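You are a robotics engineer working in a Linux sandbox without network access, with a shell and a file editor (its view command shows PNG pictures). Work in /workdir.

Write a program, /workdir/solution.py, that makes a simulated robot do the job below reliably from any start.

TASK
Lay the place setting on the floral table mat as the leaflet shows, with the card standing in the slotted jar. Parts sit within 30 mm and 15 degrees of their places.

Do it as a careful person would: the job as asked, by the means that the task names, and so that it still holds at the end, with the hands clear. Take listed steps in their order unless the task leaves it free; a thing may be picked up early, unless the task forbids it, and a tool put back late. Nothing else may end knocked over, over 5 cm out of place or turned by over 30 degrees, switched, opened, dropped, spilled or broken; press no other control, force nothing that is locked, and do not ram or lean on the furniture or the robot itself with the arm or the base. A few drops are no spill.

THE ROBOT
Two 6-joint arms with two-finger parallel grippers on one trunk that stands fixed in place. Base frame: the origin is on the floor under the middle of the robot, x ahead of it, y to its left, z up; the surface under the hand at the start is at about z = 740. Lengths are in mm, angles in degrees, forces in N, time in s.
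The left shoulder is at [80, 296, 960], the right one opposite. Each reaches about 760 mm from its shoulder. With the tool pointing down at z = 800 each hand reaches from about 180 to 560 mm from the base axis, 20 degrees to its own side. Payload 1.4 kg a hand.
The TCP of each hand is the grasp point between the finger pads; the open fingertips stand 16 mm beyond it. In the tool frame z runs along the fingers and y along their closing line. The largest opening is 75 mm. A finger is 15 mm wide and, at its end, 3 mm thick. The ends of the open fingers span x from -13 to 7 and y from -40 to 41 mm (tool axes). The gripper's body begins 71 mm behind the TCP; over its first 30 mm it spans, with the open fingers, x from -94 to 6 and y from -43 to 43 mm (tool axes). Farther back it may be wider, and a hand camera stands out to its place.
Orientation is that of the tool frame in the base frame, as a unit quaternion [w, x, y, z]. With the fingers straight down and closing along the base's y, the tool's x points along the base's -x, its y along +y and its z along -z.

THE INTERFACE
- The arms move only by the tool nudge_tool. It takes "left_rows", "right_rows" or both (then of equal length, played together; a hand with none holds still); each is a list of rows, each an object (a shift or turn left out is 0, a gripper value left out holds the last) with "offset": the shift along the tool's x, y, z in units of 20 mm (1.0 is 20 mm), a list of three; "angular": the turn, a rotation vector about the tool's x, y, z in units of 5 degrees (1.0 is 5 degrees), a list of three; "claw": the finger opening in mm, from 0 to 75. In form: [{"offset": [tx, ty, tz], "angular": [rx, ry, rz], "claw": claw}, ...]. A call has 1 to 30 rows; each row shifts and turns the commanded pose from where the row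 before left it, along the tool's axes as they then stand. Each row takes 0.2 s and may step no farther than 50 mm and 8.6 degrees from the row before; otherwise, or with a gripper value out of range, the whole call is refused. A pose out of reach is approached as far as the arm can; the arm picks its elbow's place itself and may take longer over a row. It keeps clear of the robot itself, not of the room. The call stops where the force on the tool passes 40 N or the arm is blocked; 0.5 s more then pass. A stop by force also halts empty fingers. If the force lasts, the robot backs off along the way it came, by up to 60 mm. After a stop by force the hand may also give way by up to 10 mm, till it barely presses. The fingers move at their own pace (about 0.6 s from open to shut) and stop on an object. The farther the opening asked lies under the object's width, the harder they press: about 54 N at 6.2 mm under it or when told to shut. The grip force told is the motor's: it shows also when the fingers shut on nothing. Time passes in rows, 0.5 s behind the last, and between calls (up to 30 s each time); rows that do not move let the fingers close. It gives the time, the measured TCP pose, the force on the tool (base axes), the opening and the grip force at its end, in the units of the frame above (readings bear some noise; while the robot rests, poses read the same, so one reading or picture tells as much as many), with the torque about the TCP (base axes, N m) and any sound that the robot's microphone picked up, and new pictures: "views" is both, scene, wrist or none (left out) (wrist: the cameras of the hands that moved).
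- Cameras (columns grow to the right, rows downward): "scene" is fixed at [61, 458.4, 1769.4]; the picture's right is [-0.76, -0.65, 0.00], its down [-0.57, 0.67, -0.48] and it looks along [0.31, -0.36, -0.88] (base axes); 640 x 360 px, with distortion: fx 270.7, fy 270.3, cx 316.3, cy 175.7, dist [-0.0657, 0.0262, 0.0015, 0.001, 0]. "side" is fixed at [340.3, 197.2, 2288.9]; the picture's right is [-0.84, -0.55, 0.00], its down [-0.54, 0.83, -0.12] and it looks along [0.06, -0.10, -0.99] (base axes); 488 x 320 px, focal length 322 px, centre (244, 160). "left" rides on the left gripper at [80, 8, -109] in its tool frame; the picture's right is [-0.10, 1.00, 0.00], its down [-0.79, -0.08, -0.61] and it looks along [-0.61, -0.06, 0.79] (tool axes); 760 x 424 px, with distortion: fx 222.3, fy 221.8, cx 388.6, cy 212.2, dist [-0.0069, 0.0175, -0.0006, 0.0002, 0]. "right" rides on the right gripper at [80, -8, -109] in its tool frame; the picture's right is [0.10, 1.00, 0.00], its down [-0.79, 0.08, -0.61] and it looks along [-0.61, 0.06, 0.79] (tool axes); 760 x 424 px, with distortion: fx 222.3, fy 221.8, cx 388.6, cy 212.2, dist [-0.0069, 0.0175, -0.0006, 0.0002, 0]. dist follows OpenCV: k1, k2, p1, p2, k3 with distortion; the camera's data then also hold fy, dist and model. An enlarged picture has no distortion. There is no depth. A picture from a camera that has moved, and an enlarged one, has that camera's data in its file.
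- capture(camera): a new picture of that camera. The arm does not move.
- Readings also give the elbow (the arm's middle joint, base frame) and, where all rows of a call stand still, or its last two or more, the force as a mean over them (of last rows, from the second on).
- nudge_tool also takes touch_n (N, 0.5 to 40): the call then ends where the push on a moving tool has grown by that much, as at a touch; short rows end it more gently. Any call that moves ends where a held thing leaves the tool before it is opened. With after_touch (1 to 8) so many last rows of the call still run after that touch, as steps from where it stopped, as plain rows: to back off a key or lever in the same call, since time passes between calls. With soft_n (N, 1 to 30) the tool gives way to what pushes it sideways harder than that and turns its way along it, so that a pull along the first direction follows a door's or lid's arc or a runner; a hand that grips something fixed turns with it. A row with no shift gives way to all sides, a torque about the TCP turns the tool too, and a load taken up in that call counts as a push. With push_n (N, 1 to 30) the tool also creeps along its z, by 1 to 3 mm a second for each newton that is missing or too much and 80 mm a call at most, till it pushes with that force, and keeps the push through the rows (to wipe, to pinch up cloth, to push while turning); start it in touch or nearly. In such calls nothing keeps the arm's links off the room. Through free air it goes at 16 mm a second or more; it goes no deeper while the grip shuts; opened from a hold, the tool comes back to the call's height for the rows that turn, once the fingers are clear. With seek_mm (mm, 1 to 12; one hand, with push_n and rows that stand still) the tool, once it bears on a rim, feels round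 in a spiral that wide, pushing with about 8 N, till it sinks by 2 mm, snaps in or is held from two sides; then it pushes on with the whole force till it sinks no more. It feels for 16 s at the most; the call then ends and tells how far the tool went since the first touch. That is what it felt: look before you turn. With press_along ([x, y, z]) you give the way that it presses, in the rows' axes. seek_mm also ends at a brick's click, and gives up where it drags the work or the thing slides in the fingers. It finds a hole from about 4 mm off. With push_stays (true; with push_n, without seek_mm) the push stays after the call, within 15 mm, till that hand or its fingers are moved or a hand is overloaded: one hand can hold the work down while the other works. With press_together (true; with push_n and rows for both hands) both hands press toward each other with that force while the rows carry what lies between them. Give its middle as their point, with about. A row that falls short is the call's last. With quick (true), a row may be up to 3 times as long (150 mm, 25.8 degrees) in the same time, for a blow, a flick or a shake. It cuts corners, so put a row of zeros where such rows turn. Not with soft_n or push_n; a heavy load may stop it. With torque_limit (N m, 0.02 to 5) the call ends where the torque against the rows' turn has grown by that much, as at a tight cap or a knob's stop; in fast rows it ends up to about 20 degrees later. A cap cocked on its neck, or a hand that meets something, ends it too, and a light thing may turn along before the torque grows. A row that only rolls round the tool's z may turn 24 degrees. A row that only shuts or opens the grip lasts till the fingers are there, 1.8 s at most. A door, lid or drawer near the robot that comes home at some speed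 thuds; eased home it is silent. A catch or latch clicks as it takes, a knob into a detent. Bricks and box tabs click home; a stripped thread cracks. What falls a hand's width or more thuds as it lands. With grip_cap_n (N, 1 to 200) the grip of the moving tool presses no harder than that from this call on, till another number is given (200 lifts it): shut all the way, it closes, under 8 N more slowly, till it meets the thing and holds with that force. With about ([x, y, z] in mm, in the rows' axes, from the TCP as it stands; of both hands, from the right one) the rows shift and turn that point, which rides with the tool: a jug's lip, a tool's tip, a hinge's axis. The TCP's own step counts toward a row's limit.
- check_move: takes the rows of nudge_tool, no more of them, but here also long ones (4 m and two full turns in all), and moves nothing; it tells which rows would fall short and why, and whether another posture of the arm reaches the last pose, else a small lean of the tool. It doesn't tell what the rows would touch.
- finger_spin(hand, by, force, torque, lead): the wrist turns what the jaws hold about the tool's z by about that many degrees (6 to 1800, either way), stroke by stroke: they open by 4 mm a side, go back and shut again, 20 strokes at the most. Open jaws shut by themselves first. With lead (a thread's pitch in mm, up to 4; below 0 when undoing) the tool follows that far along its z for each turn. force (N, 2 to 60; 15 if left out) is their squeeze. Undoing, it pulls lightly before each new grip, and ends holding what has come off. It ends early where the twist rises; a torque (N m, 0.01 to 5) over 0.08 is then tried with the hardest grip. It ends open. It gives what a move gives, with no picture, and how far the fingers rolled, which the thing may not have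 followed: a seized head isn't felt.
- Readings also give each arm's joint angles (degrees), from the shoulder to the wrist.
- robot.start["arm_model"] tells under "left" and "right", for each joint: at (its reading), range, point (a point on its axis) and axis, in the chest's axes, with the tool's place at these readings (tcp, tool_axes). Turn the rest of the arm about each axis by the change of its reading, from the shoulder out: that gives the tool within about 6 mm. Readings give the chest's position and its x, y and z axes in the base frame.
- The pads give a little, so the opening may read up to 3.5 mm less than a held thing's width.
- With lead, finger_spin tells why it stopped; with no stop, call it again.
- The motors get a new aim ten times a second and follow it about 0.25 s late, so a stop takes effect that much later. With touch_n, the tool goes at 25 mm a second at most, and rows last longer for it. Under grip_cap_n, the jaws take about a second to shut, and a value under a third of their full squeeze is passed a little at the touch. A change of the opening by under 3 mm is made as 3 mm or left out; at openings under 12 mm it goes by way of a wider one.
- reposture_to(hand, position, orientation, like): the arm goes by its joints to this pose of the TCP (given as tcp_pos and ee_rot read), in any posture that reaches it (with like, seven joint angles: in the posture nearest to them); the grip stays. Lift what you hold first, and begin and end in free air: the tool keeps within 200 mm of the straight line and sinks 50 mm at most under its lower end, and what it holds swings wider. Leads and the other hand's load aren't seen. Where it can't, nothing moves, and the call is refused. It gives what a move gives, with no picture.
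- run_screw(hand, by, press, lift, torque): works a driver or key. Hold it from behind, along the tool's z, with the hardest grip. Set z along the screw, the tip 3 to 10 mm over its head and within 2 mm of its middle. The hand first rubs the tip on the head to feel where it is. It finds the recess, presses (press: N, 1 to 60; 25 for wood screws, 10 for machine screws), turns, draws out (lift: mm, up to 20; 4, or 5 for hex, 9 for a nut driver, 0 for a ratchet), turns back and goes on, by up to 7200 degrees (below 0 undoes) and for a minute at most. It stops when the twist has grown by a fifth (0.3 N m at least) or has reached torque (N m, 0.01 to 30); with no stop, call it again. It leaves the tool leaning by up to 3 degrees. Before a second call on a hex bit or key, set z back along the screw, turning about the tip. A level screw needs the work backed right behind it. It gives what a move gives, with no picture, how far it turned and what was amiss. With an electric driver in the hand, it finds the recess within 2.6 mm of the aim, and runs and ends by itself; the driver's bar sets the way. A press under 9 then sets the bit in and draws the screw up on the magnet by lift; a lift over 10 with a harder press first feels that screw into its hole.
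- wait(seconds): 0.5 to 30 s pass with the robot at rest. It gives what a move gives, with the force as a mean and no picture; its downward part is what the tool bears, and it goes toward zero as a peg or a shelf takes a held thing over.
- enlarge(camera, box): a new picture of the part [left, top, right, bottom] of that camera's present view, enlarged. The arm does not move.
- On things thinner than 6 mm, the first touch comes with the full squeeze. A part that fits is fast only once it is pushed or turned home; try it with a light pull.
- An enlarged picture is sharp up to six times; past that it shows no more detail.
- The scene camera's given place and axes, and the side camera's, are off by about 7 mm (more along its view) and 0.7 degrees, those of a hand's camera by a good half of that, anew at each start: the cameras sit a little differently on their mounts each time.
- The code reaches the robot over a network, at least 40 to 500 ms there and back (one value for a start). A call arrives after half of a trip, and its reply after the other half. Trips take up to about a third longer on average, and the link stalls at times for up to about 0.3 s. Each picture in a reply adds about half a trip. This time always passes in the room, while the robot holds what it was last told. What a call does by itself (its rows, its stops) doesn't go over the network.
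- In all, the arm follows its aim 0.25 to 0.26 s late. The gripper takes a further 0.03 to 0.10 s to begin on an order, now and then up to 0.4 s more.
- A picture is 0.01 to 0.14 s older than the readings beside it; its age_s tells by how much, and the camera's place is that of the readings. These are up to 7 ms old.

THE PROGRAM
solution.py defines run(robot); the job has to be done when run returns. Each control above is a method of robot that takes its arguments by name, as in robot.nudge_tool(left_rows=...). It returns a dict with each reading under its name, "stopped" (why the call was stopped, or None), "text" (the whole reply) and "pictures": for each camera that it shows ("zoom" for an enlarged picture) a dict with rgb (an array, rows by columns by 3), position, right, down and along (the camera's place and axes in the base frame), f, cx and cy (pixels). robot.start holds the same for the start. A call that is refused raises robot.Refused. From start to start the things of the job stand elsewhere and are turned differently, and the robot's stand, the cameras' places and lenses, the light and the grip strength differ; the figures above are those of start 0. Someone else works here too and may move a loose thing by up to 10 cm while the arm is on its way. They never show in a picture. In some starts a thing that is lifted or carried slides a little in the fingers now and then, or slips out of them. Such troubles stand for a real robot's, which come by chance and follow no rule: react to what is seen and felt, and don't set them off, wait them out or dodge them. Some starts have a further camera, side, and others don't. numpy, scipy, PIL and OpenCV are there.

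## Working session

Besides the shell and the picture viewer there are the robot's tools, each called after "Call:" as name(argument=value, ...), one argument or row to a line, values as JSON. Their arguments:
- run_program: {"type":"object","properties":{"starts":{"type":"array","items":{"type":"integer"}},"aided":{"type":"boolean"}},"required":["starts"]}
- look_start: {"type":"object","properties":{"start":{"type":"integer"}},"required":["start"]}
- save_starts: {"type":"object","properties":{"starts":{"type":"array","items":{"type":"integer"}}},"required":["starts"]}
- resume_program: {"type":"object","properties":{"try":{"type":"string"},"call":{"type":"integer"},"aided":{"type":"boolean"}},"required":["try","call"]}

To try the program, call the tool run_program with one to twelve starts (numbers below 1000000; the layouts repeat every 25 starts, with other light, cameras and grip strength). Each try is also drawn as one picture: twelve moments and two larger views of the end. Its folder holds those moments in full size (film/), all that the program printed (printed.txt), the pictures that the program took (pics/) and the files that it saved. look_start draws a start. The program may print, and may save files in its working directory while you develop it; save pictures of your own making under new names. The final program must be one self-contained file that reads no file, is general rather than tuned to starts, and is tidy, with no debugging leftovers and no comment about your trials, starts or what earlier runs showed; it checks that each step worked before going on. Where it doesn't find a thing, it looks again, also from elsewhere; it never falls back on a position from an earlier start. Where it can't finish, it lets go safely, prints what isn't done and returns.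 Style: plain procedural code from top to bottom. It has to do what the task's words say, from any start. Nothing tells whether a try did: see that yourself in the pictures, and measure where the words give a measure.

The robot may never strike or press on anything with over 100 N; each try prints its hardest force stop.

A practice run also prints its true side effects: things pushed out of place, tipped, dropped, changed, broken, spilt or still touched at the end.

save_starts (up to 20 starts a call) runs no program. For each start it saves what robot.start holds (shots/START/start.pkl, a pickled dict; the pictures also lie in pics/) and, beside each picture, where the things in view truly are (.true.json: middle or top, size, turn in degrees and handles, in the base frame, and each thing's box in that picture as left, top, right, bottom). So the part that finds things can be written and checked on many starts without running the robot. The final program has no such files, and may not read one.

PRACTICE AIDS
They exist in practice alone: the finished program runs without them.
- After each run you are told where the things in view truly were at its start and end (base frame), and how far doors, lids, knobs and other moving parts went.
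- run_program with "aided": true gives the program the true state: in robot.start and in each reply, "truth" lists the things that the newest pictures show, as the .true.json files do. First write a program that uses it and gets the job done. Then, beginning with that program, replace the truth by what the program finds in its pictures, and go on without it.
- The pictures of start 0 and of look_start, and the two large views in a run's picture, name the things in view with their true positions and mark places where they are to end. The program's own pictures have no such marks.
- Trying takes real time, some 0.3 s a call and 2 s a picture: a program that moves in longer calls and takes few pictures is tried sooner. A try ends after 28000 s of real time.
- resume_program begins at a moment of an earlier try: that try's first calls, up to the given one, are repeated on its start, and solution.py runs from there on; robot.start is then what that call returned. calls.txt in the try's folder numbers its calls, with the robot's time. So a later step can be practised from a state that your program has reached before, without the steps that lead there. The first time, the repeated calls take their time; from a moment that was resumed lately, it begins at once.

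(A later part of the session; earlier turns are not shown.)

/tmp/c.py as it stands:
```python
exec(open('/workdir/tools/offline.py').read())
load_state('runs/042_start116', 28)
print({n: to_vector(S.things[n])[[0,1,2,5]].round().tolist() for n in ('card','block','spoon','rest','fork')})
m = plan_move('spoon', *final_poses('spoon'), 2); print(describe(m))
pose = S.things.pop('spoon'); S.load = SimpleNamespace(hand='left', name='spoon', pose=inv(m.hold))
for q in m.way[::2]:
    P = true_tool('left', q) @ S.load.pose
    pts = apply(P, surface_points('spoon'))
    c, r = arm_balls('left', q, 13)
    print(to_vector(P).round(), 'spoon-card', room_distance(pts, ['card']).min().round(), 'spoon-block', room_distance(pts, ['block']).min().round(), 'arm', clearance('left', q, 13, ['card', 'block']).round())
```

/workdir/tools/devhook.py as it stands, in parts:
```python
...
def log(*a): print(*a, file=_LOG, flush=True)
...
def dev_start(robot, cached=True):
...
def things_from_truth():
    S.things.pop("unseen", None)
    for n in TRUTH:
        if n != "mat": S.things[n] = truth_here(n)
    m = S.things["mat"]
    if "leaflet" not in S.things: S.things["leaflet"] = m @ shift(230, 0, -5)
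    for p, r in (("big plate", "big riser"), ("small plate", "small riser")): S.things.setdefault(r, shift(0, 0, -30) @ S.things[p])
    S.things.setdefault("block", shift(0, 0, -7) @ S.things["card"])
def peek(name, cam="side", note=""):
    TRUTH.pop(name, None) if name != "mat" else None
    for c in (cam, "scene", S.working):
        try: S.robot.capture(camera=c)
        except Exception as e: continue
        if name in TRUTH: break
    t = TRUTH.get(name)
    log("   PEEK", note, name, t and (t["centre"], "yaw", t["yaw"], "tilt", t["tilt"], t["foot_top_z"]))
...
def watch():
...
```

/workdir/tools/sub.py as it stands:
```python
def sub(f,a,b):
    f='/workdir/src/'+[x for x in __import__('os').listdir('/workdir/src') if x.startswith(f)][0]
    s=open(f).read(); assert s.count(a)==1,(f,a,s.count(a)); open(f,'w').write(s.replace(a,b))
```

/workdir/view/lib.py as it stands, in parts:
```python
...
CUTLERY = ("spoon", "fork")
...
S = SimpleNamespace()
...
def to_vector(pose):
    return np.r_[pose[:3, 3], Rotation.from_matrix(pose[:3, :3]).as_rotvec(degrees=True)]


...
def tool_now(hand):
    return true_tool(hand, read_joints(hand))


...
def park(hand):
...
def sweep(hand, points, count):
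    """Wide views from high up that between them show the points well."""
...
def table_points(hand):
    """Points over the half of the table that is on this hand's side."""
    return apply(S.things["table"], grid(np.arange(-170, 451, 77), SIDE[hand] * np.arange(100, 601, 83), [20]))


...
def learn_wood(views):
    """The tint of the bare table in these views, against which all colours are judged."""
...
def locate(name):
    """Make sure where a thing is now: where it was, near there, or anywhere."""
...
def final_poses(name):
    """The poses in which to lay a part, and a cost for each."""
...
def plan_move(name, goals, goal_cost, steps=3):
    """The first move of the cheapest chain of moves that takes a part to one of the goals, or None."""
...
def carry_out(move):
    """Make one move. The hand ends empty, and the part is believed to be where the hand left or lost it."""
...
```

```bash
cd /workdir; cat src/30_motion.py; cat src/80_clear.py src/90_task.py; cat tools/devhook.py; cat tools/offline.py
```

```text
# ---------------------------------------------------------------- moving

def parked(hand):
    return np.array([25.0 * SIDE[hand], -12, 108, 72, 0, 0])


def read_joints(hand):
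    """The joint angles that belong to the last read tool pose."""
    w, x, y, z = S.reading[hand + "_ee_rot"]
    tool = shift(*S.reading[hand + "_tcp_pos"])
    tool[:3, :3] = Rotation.from_quat([x, y, z, w]).as_matrix()
    return solve_joints(inv(foot(hand)) @ tool)


def tool_now(hand):
    return true_tool(hand, read_joints(hand))


def opening_now(hand):
    return max(S.reading[hand + "_opening"], 0.0)


def sag(hand, joints):
    """By how much the load pulls the joints from their command."""
    return SERVO_GIVE * weight_torque(chain(joints), load_weights(hand))


def regain(hand):
    """After a stop, make the command known again by ordering the pose that holds the hand where it is."""
    for each in HANDS:
        S.aim[each] = S.command[each] = read_joints(each)
    command = S.aim[hand] - sag(hand, S.aim[hand])
    pose = foot(hand) @ chain(command)[-1]
    try:
        S.reading = S.robot.reposture_to(hand=hand, position=pose[:3, 3].tolist(), like=list(S.reading[hand + "_joint angles"]),
                                         orientation=np.roll(Rotation.from_matrix(pose[:3, :3]).as_quat(), 1).tolist())
        S.command[hand] = command
    except S.robot.Refused:
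        pass


def send(hand, rows, **options):
    """Play rows on one hand. False if the arm was stopped."""
    for first in range(0, len(rows), 30):
        S.reading = S.robot.nudge_tool(**{hand + "_rows": rows[first:first + 30]}, **options)
        if S.reading["stopped"]:
            regain(hand)
            return False
    return True


def follow(hand, joints, opening=None, trim=0.0, **options):
    """Go through these joint angles. The command makes up for the load and for friction, and ends with the trim."""
    joints = np.vstack([S.aim[hand], joints])
    slack = [S.slack[hand]]
    for step in np.diff(joints, axis=0):
        slack.append(np.clip(slack[-1] + 2 * step, -SERVO_FRICTION, SERVO_FRICTION))
    commands = joints - sag(hand, joints) + slack
    blend = np.minimum(np.arange(len(joints)) / min(len(joints) - 1, 3), 1)[:, None]
    commands += (1 - blend) * (S.command[hand] - commands[0]) + blend * trim
    corners = chain(commands)[-1]
    poses = np.concatenate([corners[:1]] + [between(a, b, 42) for a, b in zip(corners, corners[1:])])
    steps = [to_vector(step) for step in inv(poses[:-1]) @ poses[1:]]
    rows = [{"offset": (step[:3] / 20).tolist(), "angular": (step[3:] / 5).tolist()} for step in steps]
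    if opening is not None:
        rows[0]["claw"] = float(opening)
    S.aim[hand], S.command[hand], S.slack[hand], S.trim[hand] = joints[-1], commands[-1], slack[-1], trim
    return send(hand, rows, **options)


def stay(hand, rows, trim=0.0):
    return follow(hand, np.tile(S.aim[hand], (rows, 1)), trim=trim)


def aim_miss(hand):
    """Where the aim lies from the tool: shift and turn in the tool's axes."""
    return to_vector(inv(tool_now(hand)) @ true_tool(hand, S.aim[hand]))


def settle(hand, tolerance=1.5, tries=4):
    """Take up what the soft joints leave between the aim and the tool."""
    for _ in range(tries):
        miss = aim_miss(hand)
        if norm(miss[:3]) < tolerance and norm(miss[3:]) < 0.8:
            break
        behind = S.aim[hand] - read_joints(hand)
        S.slack[hand] = np.clip(S.slack[hand] + behind, -SERVO_FRICTION, SERVO_FRICTION)
        if not stay(hand, 2, np.clip(S.trim[hand] + 0.7 * behind, -4, 4)):
            return False
    return True


def glide(hand, tool, step=10, **options):
    """Move the tool straight to a true pose."""
    return follow(hand, joints_for(hand, between(true_tool(hand, S.aim[hand]), tool, step)), **options)


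def set_fingers(hand, opening, **options):
    send(hand, [{"claw": float(opening)}], **options)
    return opening_now(hand)


def joint_line(a, b):
    return np.linspace(a, b, 2 + int(np.abs(b - a).max() / 1.5))


def paced(path):
    """Joint angles along a path in steps that fit one row; slower, and gentle at the ends, with a load."""
    poses = chain(path)[-1]
    steps = np.array([to_vector(step) for step in inv(poses[:-1]) @ poses[1:]])
    rows = np.r_[0, np.cumsum(np.maximum(norm(steps[:, :3], axis=1) / 38, norm(steps[:, 3:], axis=1) / 7.6))]
    share = np.linspace(0, 1, int(rows[-1] * (2.2 if S.load else 1)) + 2)[1:]
    share = (1 - np.cos(np.pi * share)) / 2 if S.load else share
    return np.stack([np.interp(share * rows[-1], rows, joint) for joint in path.T], -1)


def raised(hand, joints, height):
    """Joint angles with the tool higher up and, where that is out of reach, nearer."""
    tool = true_tool(hand, joints)
    inward = foot(hand)[:2, 3] - tool[:2, 3]
    for back in (0, 30, 70):
        higher = joints_for(hand, shift(*(back * inward / norm(inward)), height) @ tool)
        if joint_margin(hand, higher) > 0:
            return higher
    return np.clip(higher, JOINT_LOW, JOINT_HIGH)


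def detours(hand, start, goal):
    """Postures to pass: the tool drawn back from each end to where it has the most room, and a high one between."""
    ends = []
    for joints in (start, goal):
        tool = true_tool(hand, joints)
        moves = grid((-60, -30, 0), (-40, 0, 40), (0, 30, 60))
        drawn = joints_for(hand, shift(*moves.T) @ tool @ shift(0, 0, np.array([[0], [-50]]))).reshape(-1, 6)
        drawn = np.vstack([joints, drawn[joint_margin(hand, drawn) > 0]])
        room = clearance(hand, np.linspace(joints, drawn, 5)[1:], 40, S.things)
        ends.append(drawn[np.argmax(room.sum(0) - norm(drawn - joints, axis=1) / 10)])
    vias = np.vstack([np.mean(ends, axis=0), parked(hand), S.library[hand][::40]])
    vias = vias[clearance(hand, vias, 40, S.things) > 30]
    return [(*ends, via) for via in sorted(vias, key=lambda via: norm(ends - via, axis=1).sum())[:40]]


def routes(hand, start, goal):
    """Ways between two postures, each as a list of paths: first those that keep a load level, lower before higher."""
    if S.load:
        first, last = true_tool(hand, np.array([start, goal])) @ S.load.pose
        for up, down, out in ((0, 0, 0), (25, 25, 0), (0, 0, 50), (25, 25, 50), (60, 0, 0), (0, 60, 0), (60, 60, 0),
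                              (60, 60, 50), (110, 110, 0)):
            a, b = shift(0, 0, up) @ first, shift(0, 0, down) @ last
            across = np.concatenate([a[None], between(a, b, 12)])
            across[:, 0, 3] += out * np.sin(np.linspace(0, np.pi, len(across)))
            pieces = [np.concatenate([first[None], between(first, a, 12)]), across, np.concatenate([b[None], between(b, last, 12)])]
            paths = [joints_for(hand, piece @ inv(S.load.pose)) for piece in pieces if norm(piece[0] - piece[-1]) > 0]
            if paths and joint_margin(hand, np.vstack(paths)).min() > -1:
                yield paths
    yield [joint_line(start, goal)]
    middle = np.array([(start[0] + goal[0]) / 2, 5, 90, 65, 0, 0])
    heights = ((0, 25), (25, 0), (25, 25), (0, 60), (60, 0), (60, 60), (0, 120), (120, 0), (120, 120))
    for up, down, via in [(*pair, []) for pair in heights] + [(height, height, [middle]) for height in (0, 50, 120) if not S.load]:
        corners = [start, raised(hand, start, up), *via, raised(hand, goal, down), goal]
        yield [joint_line(a, b) for a, b in zip(corners, corners[1:])]
    for first, last, via in detours(hand, start, goal) if not S.load else ():
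        corners = [start, first, via, last, goal]
        yield [joint_line(a, b) for a, b in zip(corners, corners[1:])]


def find_way(hand, start, goal, opening):
    """The first clear way between two postures, in steps of one row, or None."""
    ends = clearance(hand, np.array([start, goal]), opening, S.things)
    for paths in routes(hand, start, goal):
        checked = np.vstack(paths)
        places = chain(checked)[-1][:, :3, 3]
        needed = np.min([end - 1 + 0.15 * norm(places - places[index], axis=1) for end, index in zip(ends, (0, -1))], axis=0)
        if (clearance(hand, checked, opening, S.things) >= np.minimum(needed, 14 if S.load else 18)).all():
            return np.vstack([paced(path) for path in paths])
    return None


def travel(hand, goal, opening=None):
    """Take the hand to these joint angles and let it come to rest, with the other hand out of the way."""
    other = HANDS[hand == "left"]
    if S.working == other:
        park(other)
    S.working = hand
    way = find_way(hand, S.aim[hand], goal, max(opening_now(hand), opening or 0))
    if way is None or not follow(hand, np.vstack([way, [goal] * 4]), opening):
        return False
    if norm(aim_miss(hand)[:3]) > 15:
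        regain(hand)
        return follow(hand, paced(joint_line(S.aim[hand], goal))) and norm(aim_miss(hand)[:3]) < 15
    return True


def park(hand):
    S.working = None
    for _ in range(3):
        if np.abs(S.aim[hand] - parked(hand)).max() < 1 or travel(hand, parked(hand)):
            break
        follow(hand, paced(joint_line(S.aim[hand], raised(hand, S.aim[hand], 40))))
    S.working = None


# ---------------------------------------------------------------- making room

# The cost of a move above which it is worth shifting something else first.
AWKWARD = 80.0


def set_aside(name, poses):
    """Move a part that is in the way to one of these poses. False if there is no such move."""
    move = plan_move(name, poses, apart(poses, S.things[name]) / 30, 1) if len(poses) else None
    if move:
        carry_out(move)
        locate(name)
    return move is not None


def push_block(move):
    """Make a planned push of the block, with its card or without."""
    hand, name = move.hand, move.name
    S.block_home = block_home()
    if come_to(move):
        if glide(hand, move.take, 8, trim=S.trim[hand], opening=PUSH_OPENINGS[name]):
            corners = [move.take, *move.stroke]
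            stroke = np.concatenate([between(a, b, 4) for a, b in zip(corners, corners[1:])])
            follow(hand, joints_for(hand, stroke), trim=S.trim[hand])
        believe(name, move.goal @ inv(S.things["block"]) @ S.things[name])
        glide(hand, backed(name, move.clear), 7, trim=S.trim[hand])
    if name == "card":
        locate(name)


def push_block_aside(name):
    """Push the block along a free way, and one by which it can go back, if that makes a part much easier to take."""
    present, block = dict(S.things), S.things["block"]
    best, least = None, take_costs(name, grasps(name)).min() - 25
    for along in np.outer((35, 45, 60, 75, 90, 110), (1, -1)).ravel():
        goal = block @ shift(0, along, 0)
        if block_slides(goal) and plan_push("card", [goal, block]) and (move := plan_push("card", [block, goal])):
            believe("card", goal @ inv(block) @ S.things["card"])
            cost = take_costs(name, grasps(name)).min() + abs(along) / 5
            S.things = dict(present)
            if cost < least:
                best, least = move, cost
    if best:
        push_block(best)
    return best is not None


def return_block():
    """Push the block back to where it stood, with its card or without."""
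    for _ in range(3 * (S.block_home is not None)):
        if in_jar("card", S.things["card"]):
            name = "block"
            confirm(name)
            ways = ways_home(S.things["block"])
        else:
            name, along = "card", (inv(S.things["block"]) @ block_home())[1, 3]
            ways = S.things["block"] @ shift(0, along * np.array([(0, 1), (0, 0.8), (0, 0.6)]), 0)
        miss, misses = block_miss(S.things["block"]), block_miss(ways[:, -1])
        moves = (plan_push(name, ways[i]) for i in np.argsort(misses) if miss > max(NEAR_HOME, misses[i] + 8))
        move = next(filter(None, moves), None)
        if move is None:
            break
        push_block(move)


def make_room(name, waiting, cost):
    """Shift a waiting thing that keeps the hand from a much better move of a part. False if there is none."""
    if "card" in waiting and apart(S.things["card"], S.things[name]) < 300 and S.shifted.count((name, "card")) < 2:
        locate("card")
        if push_block_aside(name):
            S.shifted.append((name, "card"))
            return True
    present, loose = S.things, [other for other in waiting if other != "card" and (name, other) not in S.shifted]
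    S.things = {other: pose for other, pose in present.items() if other not in loose}
    move = plan_move(name, *final_poses(name)) if loose else None
    S.things = present
    if move is None or move.cost > cost - 30:
        return False
    tools = np.array([move.take, move.leave])
    joints = joints_for(move.hand, np.concatenate([tools, backed(name, tools), shift(0, 0, LIFT) @ tools]))
    centres, radii = arm_balls(move.hand, joints, OPENINGS[name])
    centres, radii = centres.reshape(-1, 3), np.tile(radii, len(joints))
    other = min(loose, key=lambda other: room_distance(centres, [other], radii).min())
    S.shifted.append((name, other))
    locate(other)
    poses = spare_poses(other)
    return set_aside(other, poses[(distance_to(other, apply(inv(poses), centres)) - radii).min(-1) > 15])


# ---------------------------------------------------------------- the job

def is_laid(name):
    """Whether a part is believed to be in its place, with room to spare for what the belief may be off."""
    pose, place = S.things[name], place_of(name)
    turned = wrap(yaw_of(pose) - yaw_of(place), 360 if name in CUTLERY else 180) if name in TURNS else 0
    distance, angle, height = (25, 12, 18) if name == "card" else (21, 9, 8)
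    return apart(pose, place) < distance and abs(turned) < angle and abs((pose - place)[2, 3]) < height


def lay(name):
    """Bring a part to its place, in as many moves as it takes."""
    steps = 3
    for _ in range(10):
        locate(name)
        if name == "card":
            return_block()
        if apart(S.things[name], place_of(name)) < 120:
            check_mat()
        if is_laid(name):
            return
        waiting = [other for other in PLACES if other != name and not is_laid(other)]
        blocking = in_the_way(name, place_of(name), waiting, 8) if name != "card" else []
        if blocking:
            locate(blocking[0])
            if not set_aside(blocking[0], spare_poses(blocking[0])):
                raise Unfinished(f"the {blocking[0]} is in the way of the {name} and cannot be moved")
            continue
        move = plan_move(name, *final_poses(name), steps)
        if (move is None or move.cost > AWKWARD) and make_room(name, waiting, move.cost if move else np.inf):
            continue
        if move is None:
            raise Unfinished(f"the arms find no way to move the {name}")
        carry_out(move)
        steps = 3 if move.last else max(steps - 1, 2)
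    raise Unfinished(f"the {name} does not come to lie in its place")


def out_of_place():
    """The parts that a new look does not show in their places. A card that stands in its place vouches for the jar."""
    views, missing = mat_views(), []
    for name in list(PLACES)[::-1]:
        if name == "jar" and "card" not in missing:
            continue
        found = fit(name, S.things[name], views, 4)
        plain = name != "card" and found.score > SURE and apart(found.pose, S.things[name]) < 8
        if not (is_laid(name) and (plain or confirm(name) and is_laid(name))):
            missing.insert(0, name)
    return missing


def run(robot):
    missing = list(PLACES)
    wake(robot)
    try:
        calibrate_arms()
        survey()
        for _ in range(3):
            try:
                for name in missing:
                    lay(name)
            except Unfinished as reason:
                print(reason)
            missing = out_of_place()
            if not missing or S.reading["clock"] > TIME_LIMIT:
                break
        if block_miss(S.things["block"]) > NEAR_HOME:
            return_block()
    except (Unfinished, robot.Refused) as reason:
        print(reason)
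    for hand in HANDS:
        park(hand)
    print("Not done: " + ", ".join(missing) if missing else "The place setting is laid.")
# ================================================================ development harness
import pickle, time, traceback
np.set_printoptions(suppress=True, linewidth=200, precision=1)
_LOG = open("log.txt", "w")
def log(*a): print(*a, file=_LOG, flush=True)
TRUE_NAMES = {"blue-rimmed plate": "big plate", "small lattice plate": "small plate", "blue floral bowl": "bowl", "bamboo fork": "fork",
    "bamboo spoon": "spoon", "green glass": "glass", "slotted jar": "jar", "green-edged card": "card", "floral table mat": "mat",
    "card block": "block", "cutlery rest": "rest", "place setting leaflet": "leaflet"}
TRUTH = {}
VIEWS = []
def note_truth(r):
    for t in r.get("truth", []) or []:
        n = TRUE_NAMES.get(t["name"]) or (("big riser" if t["size"][0] > 120 else "small riser") if t["name"] == "plate riser" else t["name"])
        TRUTH[n] = t
def truth_pose(n, t=None):
    t = t or TRUTH[n]; c = t["centre"]
    if n == "mat": return standing(c[0], c[1], MAT_TOP, t["yaw"] + 90)
    P = standing(c[0], c[1], c[2] - t["size"][2] / 2, t["yaw"] + 90)
    if n == "leaflet": P = P @ shift(-96.5, 0, 0)
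    if n in ("fork", "spoon") and t["tilt"]:
        P = standing(c[0], c[1], c[2], t["yaw"] + 90) @ turn(1, -t["tilt"]) @ shift(0, 0, -6.5)
    return P
def gauge(): return S.things["mat"] @ inv(truth_pose("mat"))
def truth_here(n): return gauge() @ truth_pose(n)
class Spy:
    def __init__(s, robot): s.r = robot; s.start = robot.start; s.Refused = robot.Refused; s.n = 0; note_truth(robot.start)
    def __getattr__(s, name):
        def call(**k):
            r = getattr(s.r, name)(**k); s.n += 1; note_truth(r)
            if name == "nudge_tool":
                h = "left" if "left_rows" in k else "right"
                extra = [l for l in r["text"].split("\n") if not l.startswith(("clock", "left_", "right_", "chest", "left joints", "right joints", "stops so far", "hardest press", "stopped in"))]
                old = S.reading; S.reading = r; q = read_joints(h); S.reading = old
                T = true_tool(h, q); miss = T[:3, 3] - true_tool(h, S.aim[h])[:3, 3]
                log(f"#{s.n} t{r['clock']:.0f} {h[0]} n{len(k[h + '_rows'])}", T[:3, 3], "miss", miss, "q", q.round(0), "F", r[h + "_force"], "op", r[h + "_opening"], r[h + "_grip_force"],
                    {a: b for a, b in k.items() if "rows" not in a} or "", r["stopped"] or "", extra or "")
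            elif name != "check_move": log(f"#{s.n} {name}", k)
            return r
        return call
_take_view = take_view
def take_view(*a, **k):
    v = _take_view(*a, **k); v.call = S.robot.n
    light = SimpleNamespace(hand=v.hand, lens={k: x for k, x in v.lens.items() if k not in ("rgb", "truth")}, joints=v.joints, shape=v.free.shape, free=np.packbits(v.free))
    VIEWS.append(dict(view=light, truth=dict(TRUTH), things=dict(S.things), call=S.robot.n, tag=getattr(S, "tag", None)))
    return v
def dump():
    out = []
    for d in VIEWS:
        v = d["view"]
        out.append(dict(d, view=dict(vars(v), pose=true_camera(v.hand, v.joints))))
    pickle.dump(dict(views=out, error=S.error, mount=S.mount, things=S.things, truth=TRUTH, wood=S.wood, gauge=getattr(S, 'gauge', None)), open("views.pkl", "wb"))

def start_key(robot):
    p = robot.start["pictures"]["left"]
    return f"{p['f']:.1f}_{p['cx']:.1f}_{p['cy']:.1f}_{robot.start['left_tcp_pos'][0]:.0f}_{robot.start['right_tcp_pos'][1]:.0f}"
def dev_start(robot, cached=True):
    spy = Spy(robot); wake(spy); key = start_key(robot)
    if cached and key in CACHE:
        c = CACHE[key]; S.error = {h: np.array(c[h]) for h in HANDS}; S.things["mat"] = np.array(c["mat"])
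        S.things["table"] = S.things["walls"] = S.things["unseen"] = shift(0, 0, TABLE - MAT_TOP) @ S.things["mat"]
    else:
        t = time.process_time(); calibrate_arms(); views = []
        log("calibration", time.process_time() - t, [np.median(np.abs(line_misses(v.pose, S.things["mat"], *v.line))).round(2).item() for v in views])
        for h in HANDS: log(h, S.error[h].round(2))
        import json; json.dump({key: dict(left=S.error["left"].tolist(), right=S.error["right"].tolist(), mat=S.things["mat"].tolist())}, open("calib.json", "w"))
    S.gauge = S.things["mat"] @ inv(truth_pose("mat")); log("gauge", to_vector(S.gauge))
    VIEWS.clear()
def gauge(): return S.gauge
def things_from_truth():
    S.things.pop("unseen", None)
    for n in TRUTH:
        if n != "mat": S.things[n] = truth_here(n)
    m = S.things["mat"]
    if "leaflet" not in S.things: S.things["leaflet"] = m @ shift(230, 0, -5)
    for p, r in (("big plate", "big riser"), ("small plate", "small riser")): S.things.setdefault(r, shift(0, 0, -30) @ S.things[p])
    S.things.setdefault("block", shift(0, 0, -7) @ S.things["card"])
def peek(name, cam="side", note=""):
    TRUTH.pop(name, None) if name != "mat" else None
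    for c in (cam, "scene", S.working):
        try: S.robot.capture(camera=c)
        except Exception as e: continue
        if name in TRUTH: break
    t = TRUTH.get(name)
    log("   PEEK", note, name, t and (t["centre"], "yaw", t["yaw"], "tilt", t["tilt"], t["foot_top_z"]))
def describe(m):
    q = joints_for(m.hand, np.array([m.take, m.leave]))
    mis = to_vector(inv(m.hold) @ m.come)[3:]; R = (m.come @ inv(m.hold))
    return f"{m.name:11s} {m.hand[0]} c{m.cost:4.0f} {'last' if m.last else 'via ' + str(to_vector(m.goal)[[0,1,5]].round())} q{q[0].round().astype(int)}->{q[1].round().astype(int)} mis{norm(mis):.0f} lean{np.degrees(np.arccos(min(R[2,2],1))):.0f} at{m.hold[:3,3].round()}"
def guarded(main):
    def run(robot):
        try: main(robot)
        except Exception: log(traceback.format_exc()); print(traceback.format_exc()[-600:])
        dump()
    return run

def versus(name, pose):
    if name not in TRUTH or not hasattr(S, "gauge"): return to_vector(pose)[[0, 1, 2, 5]]
    T = truth_here(name); d = (pose - T)[:3, 3]
    return f"{to_vector(pose)[[0, 1, 2, 5]].round().astype(int)} err{d.round().astype(int)}" + (f" yaw{wrap(yaw_of(pose) - yaw_of(T), 360 if name in CUTLERY else 180):.0f}" if name in TURNS else "") + (f" tilt{TRUTH[name]['tilt']}" if TRUTH[name]["tilt"] else "")
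def watch():
    g = globals()
    def wrap_(fname, after, tag=None):
        f = g[fname]
        def w(*a, **k):
            old = getattr(S, "tag", None)
            if tag: S.tag = tag(*a)
            t = time.process_time()
            try: r = f(*a, **k)
            finally: S.tag = old
            text = after(r, *a)
            if text is not None: log(f"{fname} @{S.robot.n}", text, f"({time.process_time() - t:.0f}s)")
            return r
        g[fname] = w
    wrap_("sweep", lambda r, *a: None, lambda *a: "sweep")
    wrap_("look_at", lambda r, *a: None if r else "NO VIEW", lambda h, n, e: n)
    wrap_("search", lambda r, n, v, *a: f"{n} v{len(v)} " + (f"{r[0].score:.2f} seen{r[0].seen:.1f} {versus(n, r[0].pose)} next{[round(float(f.score), 2) for f in r[1:]]}" if r else "NONE"))
    wrap_("glance", lambda r, n, p, *a: f"{n} " + (f"{r.score:.2f} seen{r.seen:.1f} moved{(r.pose - p)[:2, 3].round()} {versus(n, r.pose)}" if r else "none"), lambda n, *a: "glance " + n)
    wrap_("plan_move", lambda r, n, *a: describe(r) + f" out{r.draw_out:.0f}" if r else n + " NONE")
    for f in ("come_to", "carry", "set_down"): wrap_(f, lambda r, *a: None if r else "FAILED")
    wrap_("take", lambda r, m: f"{m.name} {r} width {opening_now(m.hand)}")
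    wrap_("slot_card", lambda r, m: r, lambda m: "slot")
    wrap_("push_block", lambda r, m: f"{m.hand} goal {to_vector(m.goal)[[0, 1, 5]].round()} dir {m.come[:3, 2].round(1)}")
    wrap_("make_room", lambda r, n, *a: f"{n} {r}")
    wrap_("set_aside", lambda r, n, *a: f"{n} {r}")
    wrap_("out_of_place", lambda r: r)
    wrap_("lay", lambda r, n: f"{n} DONE off {to_vector(inv(place_of(n)) @ S.things[n])[[0, 1, 2, 5]].round()}")
"""Offline: load the sources and a layout's truth."""
import glob, json, pickle, sys, time, os
os.chdir('/workdir')
src = "".join(open(f).read() for f in sorted(glob.glob('src/*.py')))
open('view/lib.py','w').write(src)
exec(compile(src, 'view/lib.py', 'exec'))
hook = open('tools/devhook.py').read().replace('open("log.txt", "w")', 'sys.stdout')
exec(hook)
def layout_truth(s):
    TRUTH.clear()
    for f in glob.glob(f'shots/{s}/pics/*.true.json'):
        note_truth({"truth": json.load(open(f))['things']})
    for f in glob.glob(f'runs/*_start{s}/views.pkl'):
        for n, t in pickle.load(open(f, 'rb'))['truth'].items(): TRUTH.setdefault(n, t) if n in ('leaflet', 'rest') else None
    return dict(TRUTH)
def load_layout(s):
    layout_truth(s)
    S.error = {h: ERROR_MEAN.copy() for h in HANDS}
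    S.aim = {h: parked(h) for h in HANDS}; S.load = None; S.library = {h: posture_library(h) for h in HANDS}; S.shifted = []; S.missed = []; S.block_home = None
    S.things = {n: truth_pose(n) for n in TRUTH}
    m = S.things["mat"]
    S.things["trunk"] = np.eye(4); S.things["table"] = S.things["walls"] = shift(0, 0, -5) @ m
    if "leaflet" not in S.things: S.things["leaflet"] = m @ shift(230, 0, -5)
    for p, r in (("big plate", "big riser"), ("small plate", "small riser")): S.things[r] = shift(0, 0, -30) @ S.things[p]
    if "block" not in S.things: S.things["block"] = shift(0, 0, -7) @ S.things["card"]
def last_run():
    return sorted(glob.glob('runs/*'), key=os.path.getmtime)[-1]
def load_views(d):
    """Views of a try, with their pictures."""
    D = pickle.load(open(d + '/views.pkl', 'rb')); out = []
    files = {}
    for f in sorted(glob.glob(d + '/pics/*.json')):
        if 'true' in f: continue
        j = json.load(open(f)); files.setdefault((tuple(np.round(j['position'], 1)), round(j['f'], 1), round(j['cx'], 1), round(j['cy'], 1)), []).append(f[:-5] + '.png')
    for e in D['views']:
        v = SimpleNamespace(**e['view']); l = v.lens
        fs = files[(tuple(np.round(l['position'], 1)), round(l['f'], 1), round(l['cx'], 1), round(l['cy'], 1))]
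        v.file = fs.pop(0) if len(fs) > 1 else fs[0]
        l['rgb'] = cv2.imread(v.file)[..., ::-1]; v.rgb = l['rgb'].astype(np.float32)
        v.free = np.unpackbits(v.free)[:v.shape[0] * v.shape[1]].reshape(v.shape); v.truth = e['truth']; v.things = e['things']; v.tag = e['tag']; v.call = e['call']
        out.append(v)
    S.error, S.mount, S.things, S.load = D['error'], D['mount'], D['things'], None
    return out, D
def draw(im, v, p, c=(0, 255, 0), closed=True):
    p = np.array(p, float); q = np.roll(p, -1, 0)
    pts = np.vstack([np.linspace(a, b, 12) for a, b in list(zip(p, q))[:None if closed else -1]])
    cv2.polylines(im, [(project(v, pts) * 16).astype(np.int32)], False, c, 1, cv2.LINE_AA, 4)
def montage(ims, cols, size=None, out='view/a.png'):
    ims = [cv2.resize(i, size or ims[0].shape[1::-1], interpolation=cv2.INTER_AREA) for i in ims]
    while len(ims) % cols: ims.append(np.zeros_like(ims[0]))
    cv2.imwrite(out, np.vstack([np.hstack(ims[i:i + cols]) for i in range(0, len(ims), cols)]))
def bgr(v): return np.ascontiguousarray(v.lens['rgb'][..., ::-1])
def top_map(x0=380, x1=920, y0=0, y1=560, k=1.1, extra=()):
    im = np.full((int((x1 - x0) * k), int((y1 - y0) * k), 3), 255, np.uint8)
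    px = lambda p: np.c_[(y1 - p[:, 1]) * k, (x1 - p[:, 0]) * k].astype(np.int32)
    for i, n in enumerate(S.things):
        if n in ('trunk', 'walls', 'unseen'): continue
        h = cv2.convexHull(px(apply(S.things[n], surface_points(n))))
        c = [int(v) for v in np.random.default_rng(i).integers(0, 200, 3)]
        cv2.polylines(im, [h], True, c, 1, cv2.LINE_AA); cv2.putText(im, n, tuple(int(v) for v in h[:, 0].mean(0)), 0, 0.4, c)
    for pts in extra:
        for p in px(pts): cv2.circle(im, tuple(int(v) for v in p), 1, (0, 0, 255), -1)
    return im
def load_state(d, call):
    """The beliefs of a try at the first view from this call on."""
    vs, D = load_views(d); v = next(v for v in vs if v.call >= call)
    S.things = dict(v.things); S.aim = {h: parked(h) for h in HANDS}; S.library = {h: posture_library(h) for h in HANDS}
    S.shifted = []; S.missed = []; S.block_home = None; S.wood = D['wood']; S.gauge = D['gauge']; TRUTH.clear(); TRUTH.update(v.truth)
    return vs
```

```bash
cd /workdir; python /tmp/c.py; tail -60 runs/042_start116/log.txt; ls runs/042_start116 runs/042_start116/pics
```

```text
{'card': [618.0, 240.0, 746.0, 1.0], 'block': [618.0, 240.0, 740.0, 1.0], 'spoon': [704.0, 283.0, 740.0, -82.0], 'rest': [521.0, 376.0, 740.0, -3.0], 'fork': [487.0, 344.0, 758.0, 74.0]}
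spoon       l c 120 via [401. 399. -91.] q[  4  76  46  28  -3 -94]->[ 34  34 133 -12  19 -61] mis0 lean0 at[-34.  -9.  19.]
[704. 283. 773.   0.  -0. -82.] spoon-card 40.0 spoon-block 40.0 arm 25.0
[704. 283. 816.   0.  -0. -82.] spoon-card 40.0 spoon-block 40.0 arm 40.0
[703. 284. 825.   0.  -0. -82.] spoon-card 40.0 spoon-block 40.0 arm 40.0
[690. 289. 825.   0.  -0. -82.] spoon-card 40.0 spoon-block 40.0 arm 40.0
[660. 300. 825.   0.  -0. -83.] spoon-card 35.0 spoon-block 40.0 arm 35.0
[618. 316. 825.   0.  -0. -84.] spoon-card 24.0 spoon-block 40.0 arm 24.0
[570. 335. 825.   0.  -0. -86.] spoon-card 31.0 spoon-block 40.0 arm 31.0
[519. 354. 825.   0.  -0. -87.] spoon-card 40.0 spoon-block 40.0 arm 40.0
[472. 372. 825.   0.  -0. -89.] spoon-card 40.0 spoon-block 40.0 arm 40.0
[435. 386. 825.   0.  -0. -90.] spoon-card 40.0 spoon-block 40.0 arm 40.0
[410. 396. 825.   0.  -0. -90.] spoon-card 40.0 spoon-block 40.0 arm 40.0
[402. 399. 825.   0.  -0. -91.] spoon-card 40.0 spoon-block 40.0 arm 40.0
[402. 399. 795.   0.  -0. -91.] spoon-card 40.0 spoon-block 40.0 arm 40.0
[402. 399. 765.   0.  -0. -91.] spoon-card 40.0 spoon-block 40.0 arm 40.0
#1 t3 l n8 [ 258.8  394.3 1013. ] miss [-0.   1.2  2.7] q [ 25. -13. 108.  72.  -0.  -0.] F [0.2, 1.2, 1.3] op 75.0 0.0   
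#2 t6 r n9 [ 257.8 -394.8 1009.1] miss [-1.1 -1.7 -1.2] q [-25. -12. 109.  72.   0.  -0.] F [0.7, 0.2, 1.1] op 75.0 0.0   
gauge [ 0.9  3.4  0.   0.   0.  -0.7]
#3 t11 l n16 [374.3 229.3 904.4] miss [ 1.3 -0.  -2.2] q [   7.    8.  126.   38.   26. -101.] F [0.5, -0.6, 0.4] op 75.0 0.0   
#4 capture {'camera': 'left'}
#5 t18 l n30 [469.4 439.1 942.5] miss [-0.6 -0.6 -1.1] q [ 10.  26.  87.  58.  -8. 101.] F [-0.7, -0.5, -1.0] op 75.0 0.0   
#6 t19 l n1 [469.4 439.1 942.6] miss [-0.6 -0.6 -1. ] q [ 10.  26.  87.  58.  -8. 101.] F [-0.5, -0.4, 0.1] op 75.0 0.0   
#7 capture {'camera': 'left'}
plan_move @7 big plate   r c  15 last q[ 46  76  65 -26 -51  58]->[  1  67  79  53 -71 -34] mis0 lean0 at[ 79. -95.  15.] out21 (1s)
#8 t26 l n20 [ 256.1  400.9 1014.9] miss [-0.4 -1.5  1. ] q [ 25. -12. 108.  72.   0.  -0.] F [1.0, 0.8, 0.9] op 75.0 0.0   
#9 t32 r n26 [392.6 212.7 797.1] miss [-0.5  1.3  0.1] q [ 43.  73.  67. -23. -54.  55.] F [-0.2, -0.4, 0.8] op 23.9 0.0   
#10 enlarge {'camera': 'left', 'box': [0, 0, 556, 310]}
glance @10 big plate 0.98 seen0.6 moved[-4. -1.] [286 331 770   0] err[-4 -1  0] (0s)
#11 t36 r n10 [369.9 237.1 785.3] miss [-0.7 -0.9  0.7] q [ 46.  75.  66. -26. -51.  57.] F [-1.9, -2.2, 1.7] op 23.9 0.0   
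#12 t37 r n1 [370.8 238.7 787.2] miss [0.2 0.7 2.6] q [ 46.  75.  65. -26. -51.  57.] F [-1.3, -1.4, 0.0] op 3.4 54.0 {'grip_cap_n': 200}  
take @12 big plate True width 3.4 (0s)
#13 t44 r n30 [445.6 -69.6 794. ] miss [21.7 75.8  0.2] q [ 11.  61.  82.  27. -72.  -3.] F [-1.7, 0.1, -5.1] op 3.4 54.3   
#14 t46 r n7 [ 424.5 -145.   794. ] miss [0.6 0.4 0.2] q [  1.  63.  80.  57. -72. -34.] F [-2.0, 0.6, -5.9] op 3.4 53.8   
#15 t49 r n7 [ 423.5 -145.7  769.2] miss [-0.5 -0.3  0.4] q [  1.  66.  80.  53. -72. -33.] F [-0.2, 0.5, -5.6] op 3.4 54.0   
#16 t50 r n3 [ 423.6 -146.5  764.7] miss [-0.5 -1.8 -6.2] q [  1.  67.  79.  52. -71. -33.] F [0.0, 0.7, -1.8] op 3.4 53.7   
#17 t52 r n1 [ 423.5 -146.6  765.2] miss [-0.5 -1.9 -5.7] q [  1.  67.  79.  53. -71. -34.] F [-0.2, 0.7, 0.7] op 13.3 0.0   
#18 t54 r n6 [ 443.9 -171.2  783.8] miss [-1.8  0.2 -0.6] q [ -2.  72.  65.  72. -70. -43.] F [-1.1, 1.3, 1.0] op 13.3 0.0   
#19 t58 r n16 [ 254.9 -392.3 1009.9] miss [-1.8  0.2  1.7] q [-25. -12. 108.  72.   0.  -0.] F [0.3, 0.1, -0.2] op 13.3 0.1   
#20 t63 l n19 [435.5 319.7 911.6] miss [ 0.  -0.4 -0.8] q [  16.   31.   88.   74.   18. -112.] F [-0.1, 0.7, -0.1] op 75.0 0.0   
#21 capture {'camera': 'left'}
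#22 t71 l n30 [411.3 353.8 915.5] miss [ 1.7 -1.2  0.2] q [-11.  26. 100.  59. -34.  72.] F [-0.1, 0.4, -0.5] op 75.0 0.1   
#23 t72 l n3 [411.3 354.1 915.6] miss [ 1.7 -1.   0.3] q [-11.  26. 100.  59. -34.  72.] F [0.9, -0.9, -1.0] op 75.0 0.0   
#24 capture {'camera': 'left'}
#25 t77 l n13 [671.3 239.1 927. ] miss [-1.3 -0.6 -1.9] q [-9. 45. 80.  6.  0. 97.] F [-1.4, 0.2, 0.3] op 75.0 0.0   
#26 enlarge {'camera': 'left', 'box': [0, 0, 398, 222]}
#27 t85 l n28 [681.5 247.2 917.3] miss [-0.5  1.2 -0.9] q [  1.  51.  68.  13.   8. -73.] F [-0.8, 0.3, -0.3] op 75.0 0.1   
#28 enlarge {'camera': 'left', 'box': [309, 0, 756, 249]}
search @28 spoon v2 0.71 seen1.0 [704 289 740 -82] err[0 5 0] yaw-0 next[0.52, 0.2] (6s)
plan_move @28 spoon       l c 114 via [299. 150. 179.] q[  5  76  45  29  -2 -94]->[ -8  39 117  26  35  -9] mis0 lean0 at[-34.  -9.  19.] out0 (8s)
#29 t104 l n11 [663.6 317.4 796.1] miss [-0.7  0.   0.5] q [  5.  63.  63.  24.  -3. -94.] F [-0.4, 0.2, 0.0] op 30.4 0.0   
#30 enlarge {'camera': 'left', 'box': [166, 0, 637, 263]}
glance @30 spoon 0.79 seen0.8 moved[-3.  2.] [701 291 740 -82] err[-3  7  0] yaw-0 (1s)
#31 t106 l n1 [659.4 319.  793.1] miss [-2.2 -0.4 -2.5] q [  5.  62.  66.  23.  -2. -94.] F [1.8, -0.5, -0.9] op 30.4 0.0   
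#32 capture {'camera': 'side'}
   PEEK before spoon ([700.0, 288.0, 746.0], 'yaw', -171.0, 'tilt', 0, [740.0, 753.0])
   z axis [ 0.6  0.1 -0.8] y axis [-0.8 -0.1 -0.6] take [687.6 323.2 759. ]
#33 t110 l n12 [688.7 323.  767.8] miss [ 1.  -0.1  8.8] q [  5.  74.  47.  29.  -2. -94.] F [-8.0, -1.4, 3.9] op 30.4 0.8   
#34 t112 l n5 [691.7 323.5 765.7] miss [ 4.   0.3 14.6] q [  5.  75.  47.  27.  -2. -94.] F [-3.6, -0.4, 4.1] op 20.4 0.1   
#35 t113 l n1 [693.6 323.8 765.6] miss [ 5.9  0.6 14.6] q [  5.  75.  46.  27.  -2. -94.] F [-0.4, -0.6, 1.5] op 11.3 54.0 {'grip_cap_n': 200}  
take @35 spoon True width 11.3 (0s)
#36 capture {'camera': 'side'}
   PEEK after spoon ([708.0, 289.0, 747.0], 'yaw', -172.0, 'tilt', 5, [738.0, 756.0])
#37 t120 l n30 [451.1 217.8 847.9] miss [116.9  59.2  59. ] q [  3.  34. 101.  32.  31. -34.] F [2.3, 1.3, -0.6] op 11.3 53.7   
#38 t124 l n15 [332.9 156.3 790.3] miss [-1.2 -2.2  1.4] q [ -8.  34. 117.  30.  35. -10.] F [0.5, 0.8, 0.4] op 11.3 54.6   
#39 t127 l n7 [333.8 155.6 767.3] miss [ 0.4 -3.1  3.3] q [ -8.  39. 117.  26.  36. -10.] F [-1.8, -0.1, 4.0] op 11.3 54.2   
#40 t128 l n1 [334.3 152.4 770.6] miss [ 0.9 -6.2  6.5] q [ -8.  38. 117.  26.  37. -10.] F [-0.6, 0.3, 3.7] op 30.1 0.1   
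#41 t130 l n7 [333.4 182.6 802.2] miss [-0.5 -2.5  1.8] q [ -3.  33. 116.  36.  36.  -5.] F [0.2, 0.0, -0.2] op 30.2 0.1   
runs/042_start116:
calls.txt
film
film.png
log.txt
pics
printed.txt
solution.py
views.pkl

runs/042_start116/pics:
000_left.json
000_left.png
000_right.json
000_right.png
000_scene.json
000_scene.png
000_side.json
000_side.png
006_left.json
006_left.png
010_left.json
010_left.png
015_zoom.json
015_zoom.png
029_left.json
029_left.png
034_left.json
034_left.png
037_zoom.json
037_zoom.png
040_zoom.json
040_zoom.png
043_zoom.json
043_zoom.png
045_side.json
045_side.png
050_side.json
050_side.png
```

```bash
cd /workdir; cat runs/042_start116/printed.txt | head -40; cat runs/042_start191/printed.txt | head; grep -n "plan_move\|PEEK\|take @" runs/042_start191/log.txt runs/042_start139/log.txt; cat src/10_base.py | sed -n 1,110p; cat build.sh tools/sub.py
```

```text
runs/042_start191/log.txt:8:plan_move @6 big plate   r c  15 last q[ 47  75  66 -27 -51  58]->[  1  66  79  54 -71 -34] mis0 lean0 at[ 79. -95.  15.] out21 (1s)
runs/042_start191/log.txt:16:take @12 big plate True width 3.4 (0s)
runs/042_start191/log.txt:33:plan_move @27 spoon       l c 119 via [299. 148. 179.] q[  6  75  47  29 -12 -93]->[ -7  39 117  14  33 -16] mis0 lean0 at[-79. -10.  20.] out0 (9s)
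runs/042_start191/log.txt:43:   PEEK before spoon ([700.0, 288.0, 746.0], 'yaw', -171.0, 'tilt', 0, [740.0, 753.0])
runs/042_start191/log.txt:48:take @38 spoon True width 11.0 (0s)
runs/042_start191/log.txt:50:   PEEK after spoon ([713.0, 289.0, 747.0], 'yaw', -172.0, 'tilt', 3, [739.0, 754.0])
runs/042_start139/log.txt:9:plan_move @7 big plate   r c   7 last q[ 55  72  74 -35 -39  81]->[ 13  48 132 -32 -65  38] mis0 lean0 at[ -42. -116.   15.] out0 (1s)
runs/042_start139/log.txt:17:take @13 big plate True width 3.2 (0s)
runs/042_start139/log.txt:40:plan_move @33 fork        l c  62 via [447. 447. 120.] q[14 80 36 34 -7 97]->[  5  39 119  -1 -22  67] mis0 lean0 at[-13.   8.  20.] out0 (10s)
runs/042_start139/log.txt:47:   PEEK before fork ([676.0, 529.0, 746.0], 'yaw', 6.0, 'tilt', 0, [740.0, 753.0])
runs/042_start139/log.txt:52:take @41 fork True width 11.2 (0s)
runs/042_start139/log.txt:54:   PEEK after fork ([690.0, 533.0, 747.0], 'yaw', 7.0, 'tilt', 8, [738.0, 756.0])
"""Lay the place setting on the floral mat in the order and at the places that the leaflet shows.

First the errors of both arms are fitted to the mat's border line as the hand cameras see it, and the table is searched
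for all things. Then each part in turn is looked at closely, moved (by way of a spare place where no one grasp will do)
and looked at again, until it lies in its place. A last look checks the whole setting.

Lengths are in mm and angles in degrees. Poses are 4 x 4 matrices in the base frame, alone or stacked.
A thing's frame has its origin at the middle of its underside, with z up and x along its heading.
"""
from types import SimpleNamespace

import cv2
import numpy as np
from numpy.linalg import inv, norm
from scipy.optimize import least_squares
from scipy.spatial.transform import Rotation

HANDS = ("left", "right")
TABLE = 740.0
MAT_TOP = TABLE + 5
# Half the size of the mat, and of the rectangle that its blue border line makes.
MAT_HALF = np.array([175.0, 230.0])
MAT_LINE = np.array([166.6, 221.0])

# The leaflet's steps: place of each part on the mat (away from the diner, to the left, up).
PLACES = {
    "big plate": (-20, 0, 0),
    "small plate": (-20, 0, 4),
    "bowl": (-20, 0, 8),
    "spoon": (-50, -180, 0),
    "fork": (-48, 180, 0),
    "glass": (120, -170, 0),
    "jar": (120, 170, 0),
    "card": (120, 170, 30),
}
PLATES = ("big plate", "small plate")
CUTLERY = ("spoon", "fork")
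MASS = {"big plate": 0.62, "small plate": 0.35, "bowl": 0.25, "fork": 0.03, "spoon": 0.03, "glass": 0.2, "jar": 0.08,
        "card": 0.0}

TIME_LIMIT = 2700

# The robot, its last reading and all that is believed about the arms and the things; set up in wake().
S = SimpleNamespace()


class Unfinished(Exception):
    """A step could not be done."""


# ---------------------------------------------------------------- poses

def turn(axis, degrees):
    angle = np.radians(np.asarray(degrees, float))
    pose = np.zeros(angle.shape + (4, 4))
    i, j = (axis + 1) % 3, (axis + 2) % 3
    pose[..., axis, axis] = pose[..., 3, 3] = 1
    pose[..., i, i] = pose[..., j, j] = np.cos(angle)
    pose[..., j, i], pose[..., i, j] = np.sin(angle), -np.sin(angle)
    return pose


def shift(x, y, z):
    offset = np.stack(np.broadcast_arrays(x, y, z), -1)
    pose = np.tile(np.eye(4), offset.shape[:-1] + (1, 1))
    pose[..., :3, 3] = offset
    return pose


def standing(x, y, z, yaw=0.0):
    return shift(x, y, z) @ turn(2, yaw)


def from_vector(vector):
    """The pose of a shift followed by a rotation vector."""
    pose = shift(*vector[:3])
    pose[:3, :3] = Rotation.from_rotvec(vector[3:6], degrees=True).as_matrix()
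    return pose


def to_vector(pose):
    return np.r_[pose[:3, 3], Rotation.from_matrix(pose[:3, :3]).as_rotvec(degrees=True)]


def apply(pose, points):
    return np.asarray(points, float) @ np.swapaxes(pose[..., :3, :3], -1, -2) + pose[..., None, :3, 3]


def yaw_of(pose):
    return np.degrees(np.arctan2(pose[1, 0], pose[0, 0]))


def wrap(angle, period=360):
    return (angle + period / 2) % period - period / 2


def apart(a, b):
    """The level distance between two poses."""
    return norm(a[..., :2, 3] - b[..., :2, 3], axis=-1)


def grid(*axes):
    return np.stack(np.meshgrid(*axes, indexing="ij"), -1).reshape(-1, len(axes)).astype(float)


def ring(radius, z=0.0, count=36):
    angle = np.linspace(0, 2 * np.pi, count, endpoint=False)
    return np.c_[radius * np.cos(angle), radius * np.sin(angle), np.full(count, z)]


#!/bin/bash
# build.sh [dev main]: join the sources into solution.py, optionally with the development harness
cd /workdir
cat src/*.py > solution.py
if [ -n "$1" ]; then
python3 - >> solution.py <<'PY'
import glob, json, os
c = {}
for f in sorted(glob.glob('runs/*/calib.json'), key=os.path.getmtime): c.update(json.load(open(f)))
print("CACHE =", c)
PY
cat tools/devhook.py "$@" >> solution.py; fi
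python3 -c "import ast;ast.parse(open('solution.py').read())"
def sub(f,a,b):
    f='/workdir/src/'+[x for x in __import__('os').listdir('/workdir/src') if x.startswith(f)][0]
    s=open(f).read(); assert s.count(a)==1,(f,a,s.count(a)); open(f,'w').write(s.replace(a,b))
```

```bash
cd /workdir; cat > /tmp/e.py <<'EOF'
exec(open('/workdir/tools/sub.py').read())
sub('30', '''        for up, down, out in ((0, 0, 0), (25, 25, 0), (0, 0, 50), (25, 25, 50), (60, 0, 0), (0, 60, 0), (60, 60, 0),
                              (60, 60, 50), (110, 110, 0)):
''', '''        bends = [(0, 0, 0), (25, 25, 0), (0, 0, 50), (25, 25, 50), (60, 0, 0), (0, 60, 0), (60, 60, 0), (60, 60, 50), (110, 110, 0)]
        # Cutlery can droop in fingers that lean far over, so it goes the highest way.
        if S.load.name in CUTLERY and abs(S.load.pose[1, 2]) > 0.45:
            bends.reverse()
        for up, down, out in bends:
''')
EOF
python /tmp/e.py; python /tmp/c.py
cat > tools/main_spoon.py <<'EOF'
@guarded
def run(robot):
    global take, send
    dev_start(robot, True); things_from_truth(); watch()
    S.wood["left"] = S.wood["right"] = learn_wood(sweep("left", table_points("left"), 2))
    carry_out(plan_move("big plate", *final_poses("big plate"), 1))
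    S.wood["left"] = S.wood["right"] = learn_wood(sweep("left", table_points("left"), 2))
    _take, _send = take, send
    def take(m):
        peek(m.name, note="before"); log("   z axis", m.take[:3, 2].round(2), "y axis", m.take[:3, 1].round(2), "take", m.take[:3, 3])
        r = _take(m)
        peek(m.name, note="after")
        return r
    def send(hand, rows, **k):
        if not (S.load and S.load.name in CUTLERY and len(rows) > 20): return _send(hand, rows, **k)
        for i in range(0, len(rows), 18):
            if not _send(hand, rows[i:i + 18], **k): return False
            peek(S.load.name, note="carry"); log("     believed", to_vector(inv(S.gauge) @ tool_now(hand) @ S.load.pose).round())
        return True
    name = max(CUTLERY, key=lambda n: S.things[n][0, 3])
    for _ in range(4):
        locate(name)
        move = plan_move(name, *final_poses(name), 2)
        if move is None: break
        carry_out(move)
        if S.things[name][0, 3] < 560: break
    park("left"); peek(name, note="end"); locate(name)
EOF
./build.sh tools/main_spoon.py
```

```text
{'card': [618.0, 240.0, 746.0, 1.0], 'block': [618.0, 240.0, 740.0, 1.0], 'spoon': [704.0, 283.0, 740.0, -82.0], 'rest': [521.0, 376.0, 740.0, -3.0], 'fork': [487.0, 344.0, 758.0, 74.0]}
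spoon       l c 120 via [401. 399. -91.] q[  4  76  46  28  -3 -94]->[ 34  34 133 -12  19 -61] mis0 lean0 at[-34.  -9.  19.]
[704. 283. 773.   0.  -0. -82.] spoon-card 40.0 spoon-block 40.0 arm 25.0
[704. 283. 816.   0.  -0. -82.] spoon-card 40.0 spoon-block 40.0 arm 40.0
[703. 285. 825.   0.  -0. -82.] spoon-card 40.0 spoon-block 40.0 arm 40.0
[691. 294. 825.   0.  -0. -82.] spoon-card 40.0 spoon-block 40.0 arm 40.0
[664. 312. 825.   0.  -0. -84.] spoon-card 38.0 spoon-block 40.0 arm 38.0
[624. 333. 825.   0.  -0. -85.] spoon-card 24.0 spoon-block 40.0 arm 24.0
[575. 351. 825.   0.  -0. -87.] spoon-card 29.0 spoon-block 40.0 arm 29.0
[523. 367. 825.   0.  -0. -88.] spoon-card 40.0 spoon-block 40.0 arm 40.0
[475. 380. 825.   0.  -0. -89.] spoon-card 40.0 spoon-block 40.0 arm 40.0
[436. 390. 825.   0.  -0. -90.] spoon-card 40.0 spoon-block 40.0 arm 40.0
[410. 397. 825.   0.  -0. -90.] spoon-card 40.0 spoon-block 40.0 arm 40.0
[402. 399. 825.   0.  -0. -91.] spoon-card 40.0 spoon-block 40.0 arm 40.0
[402. 399. 795.   0.  -0. -91.] spoon-card 40.0 spoon-block 40.0 arm 40.0
[402. 399. 765.   0.  -0. -91.] spoon-card 40.0 spoon-block 40.0 arm 40.0
```

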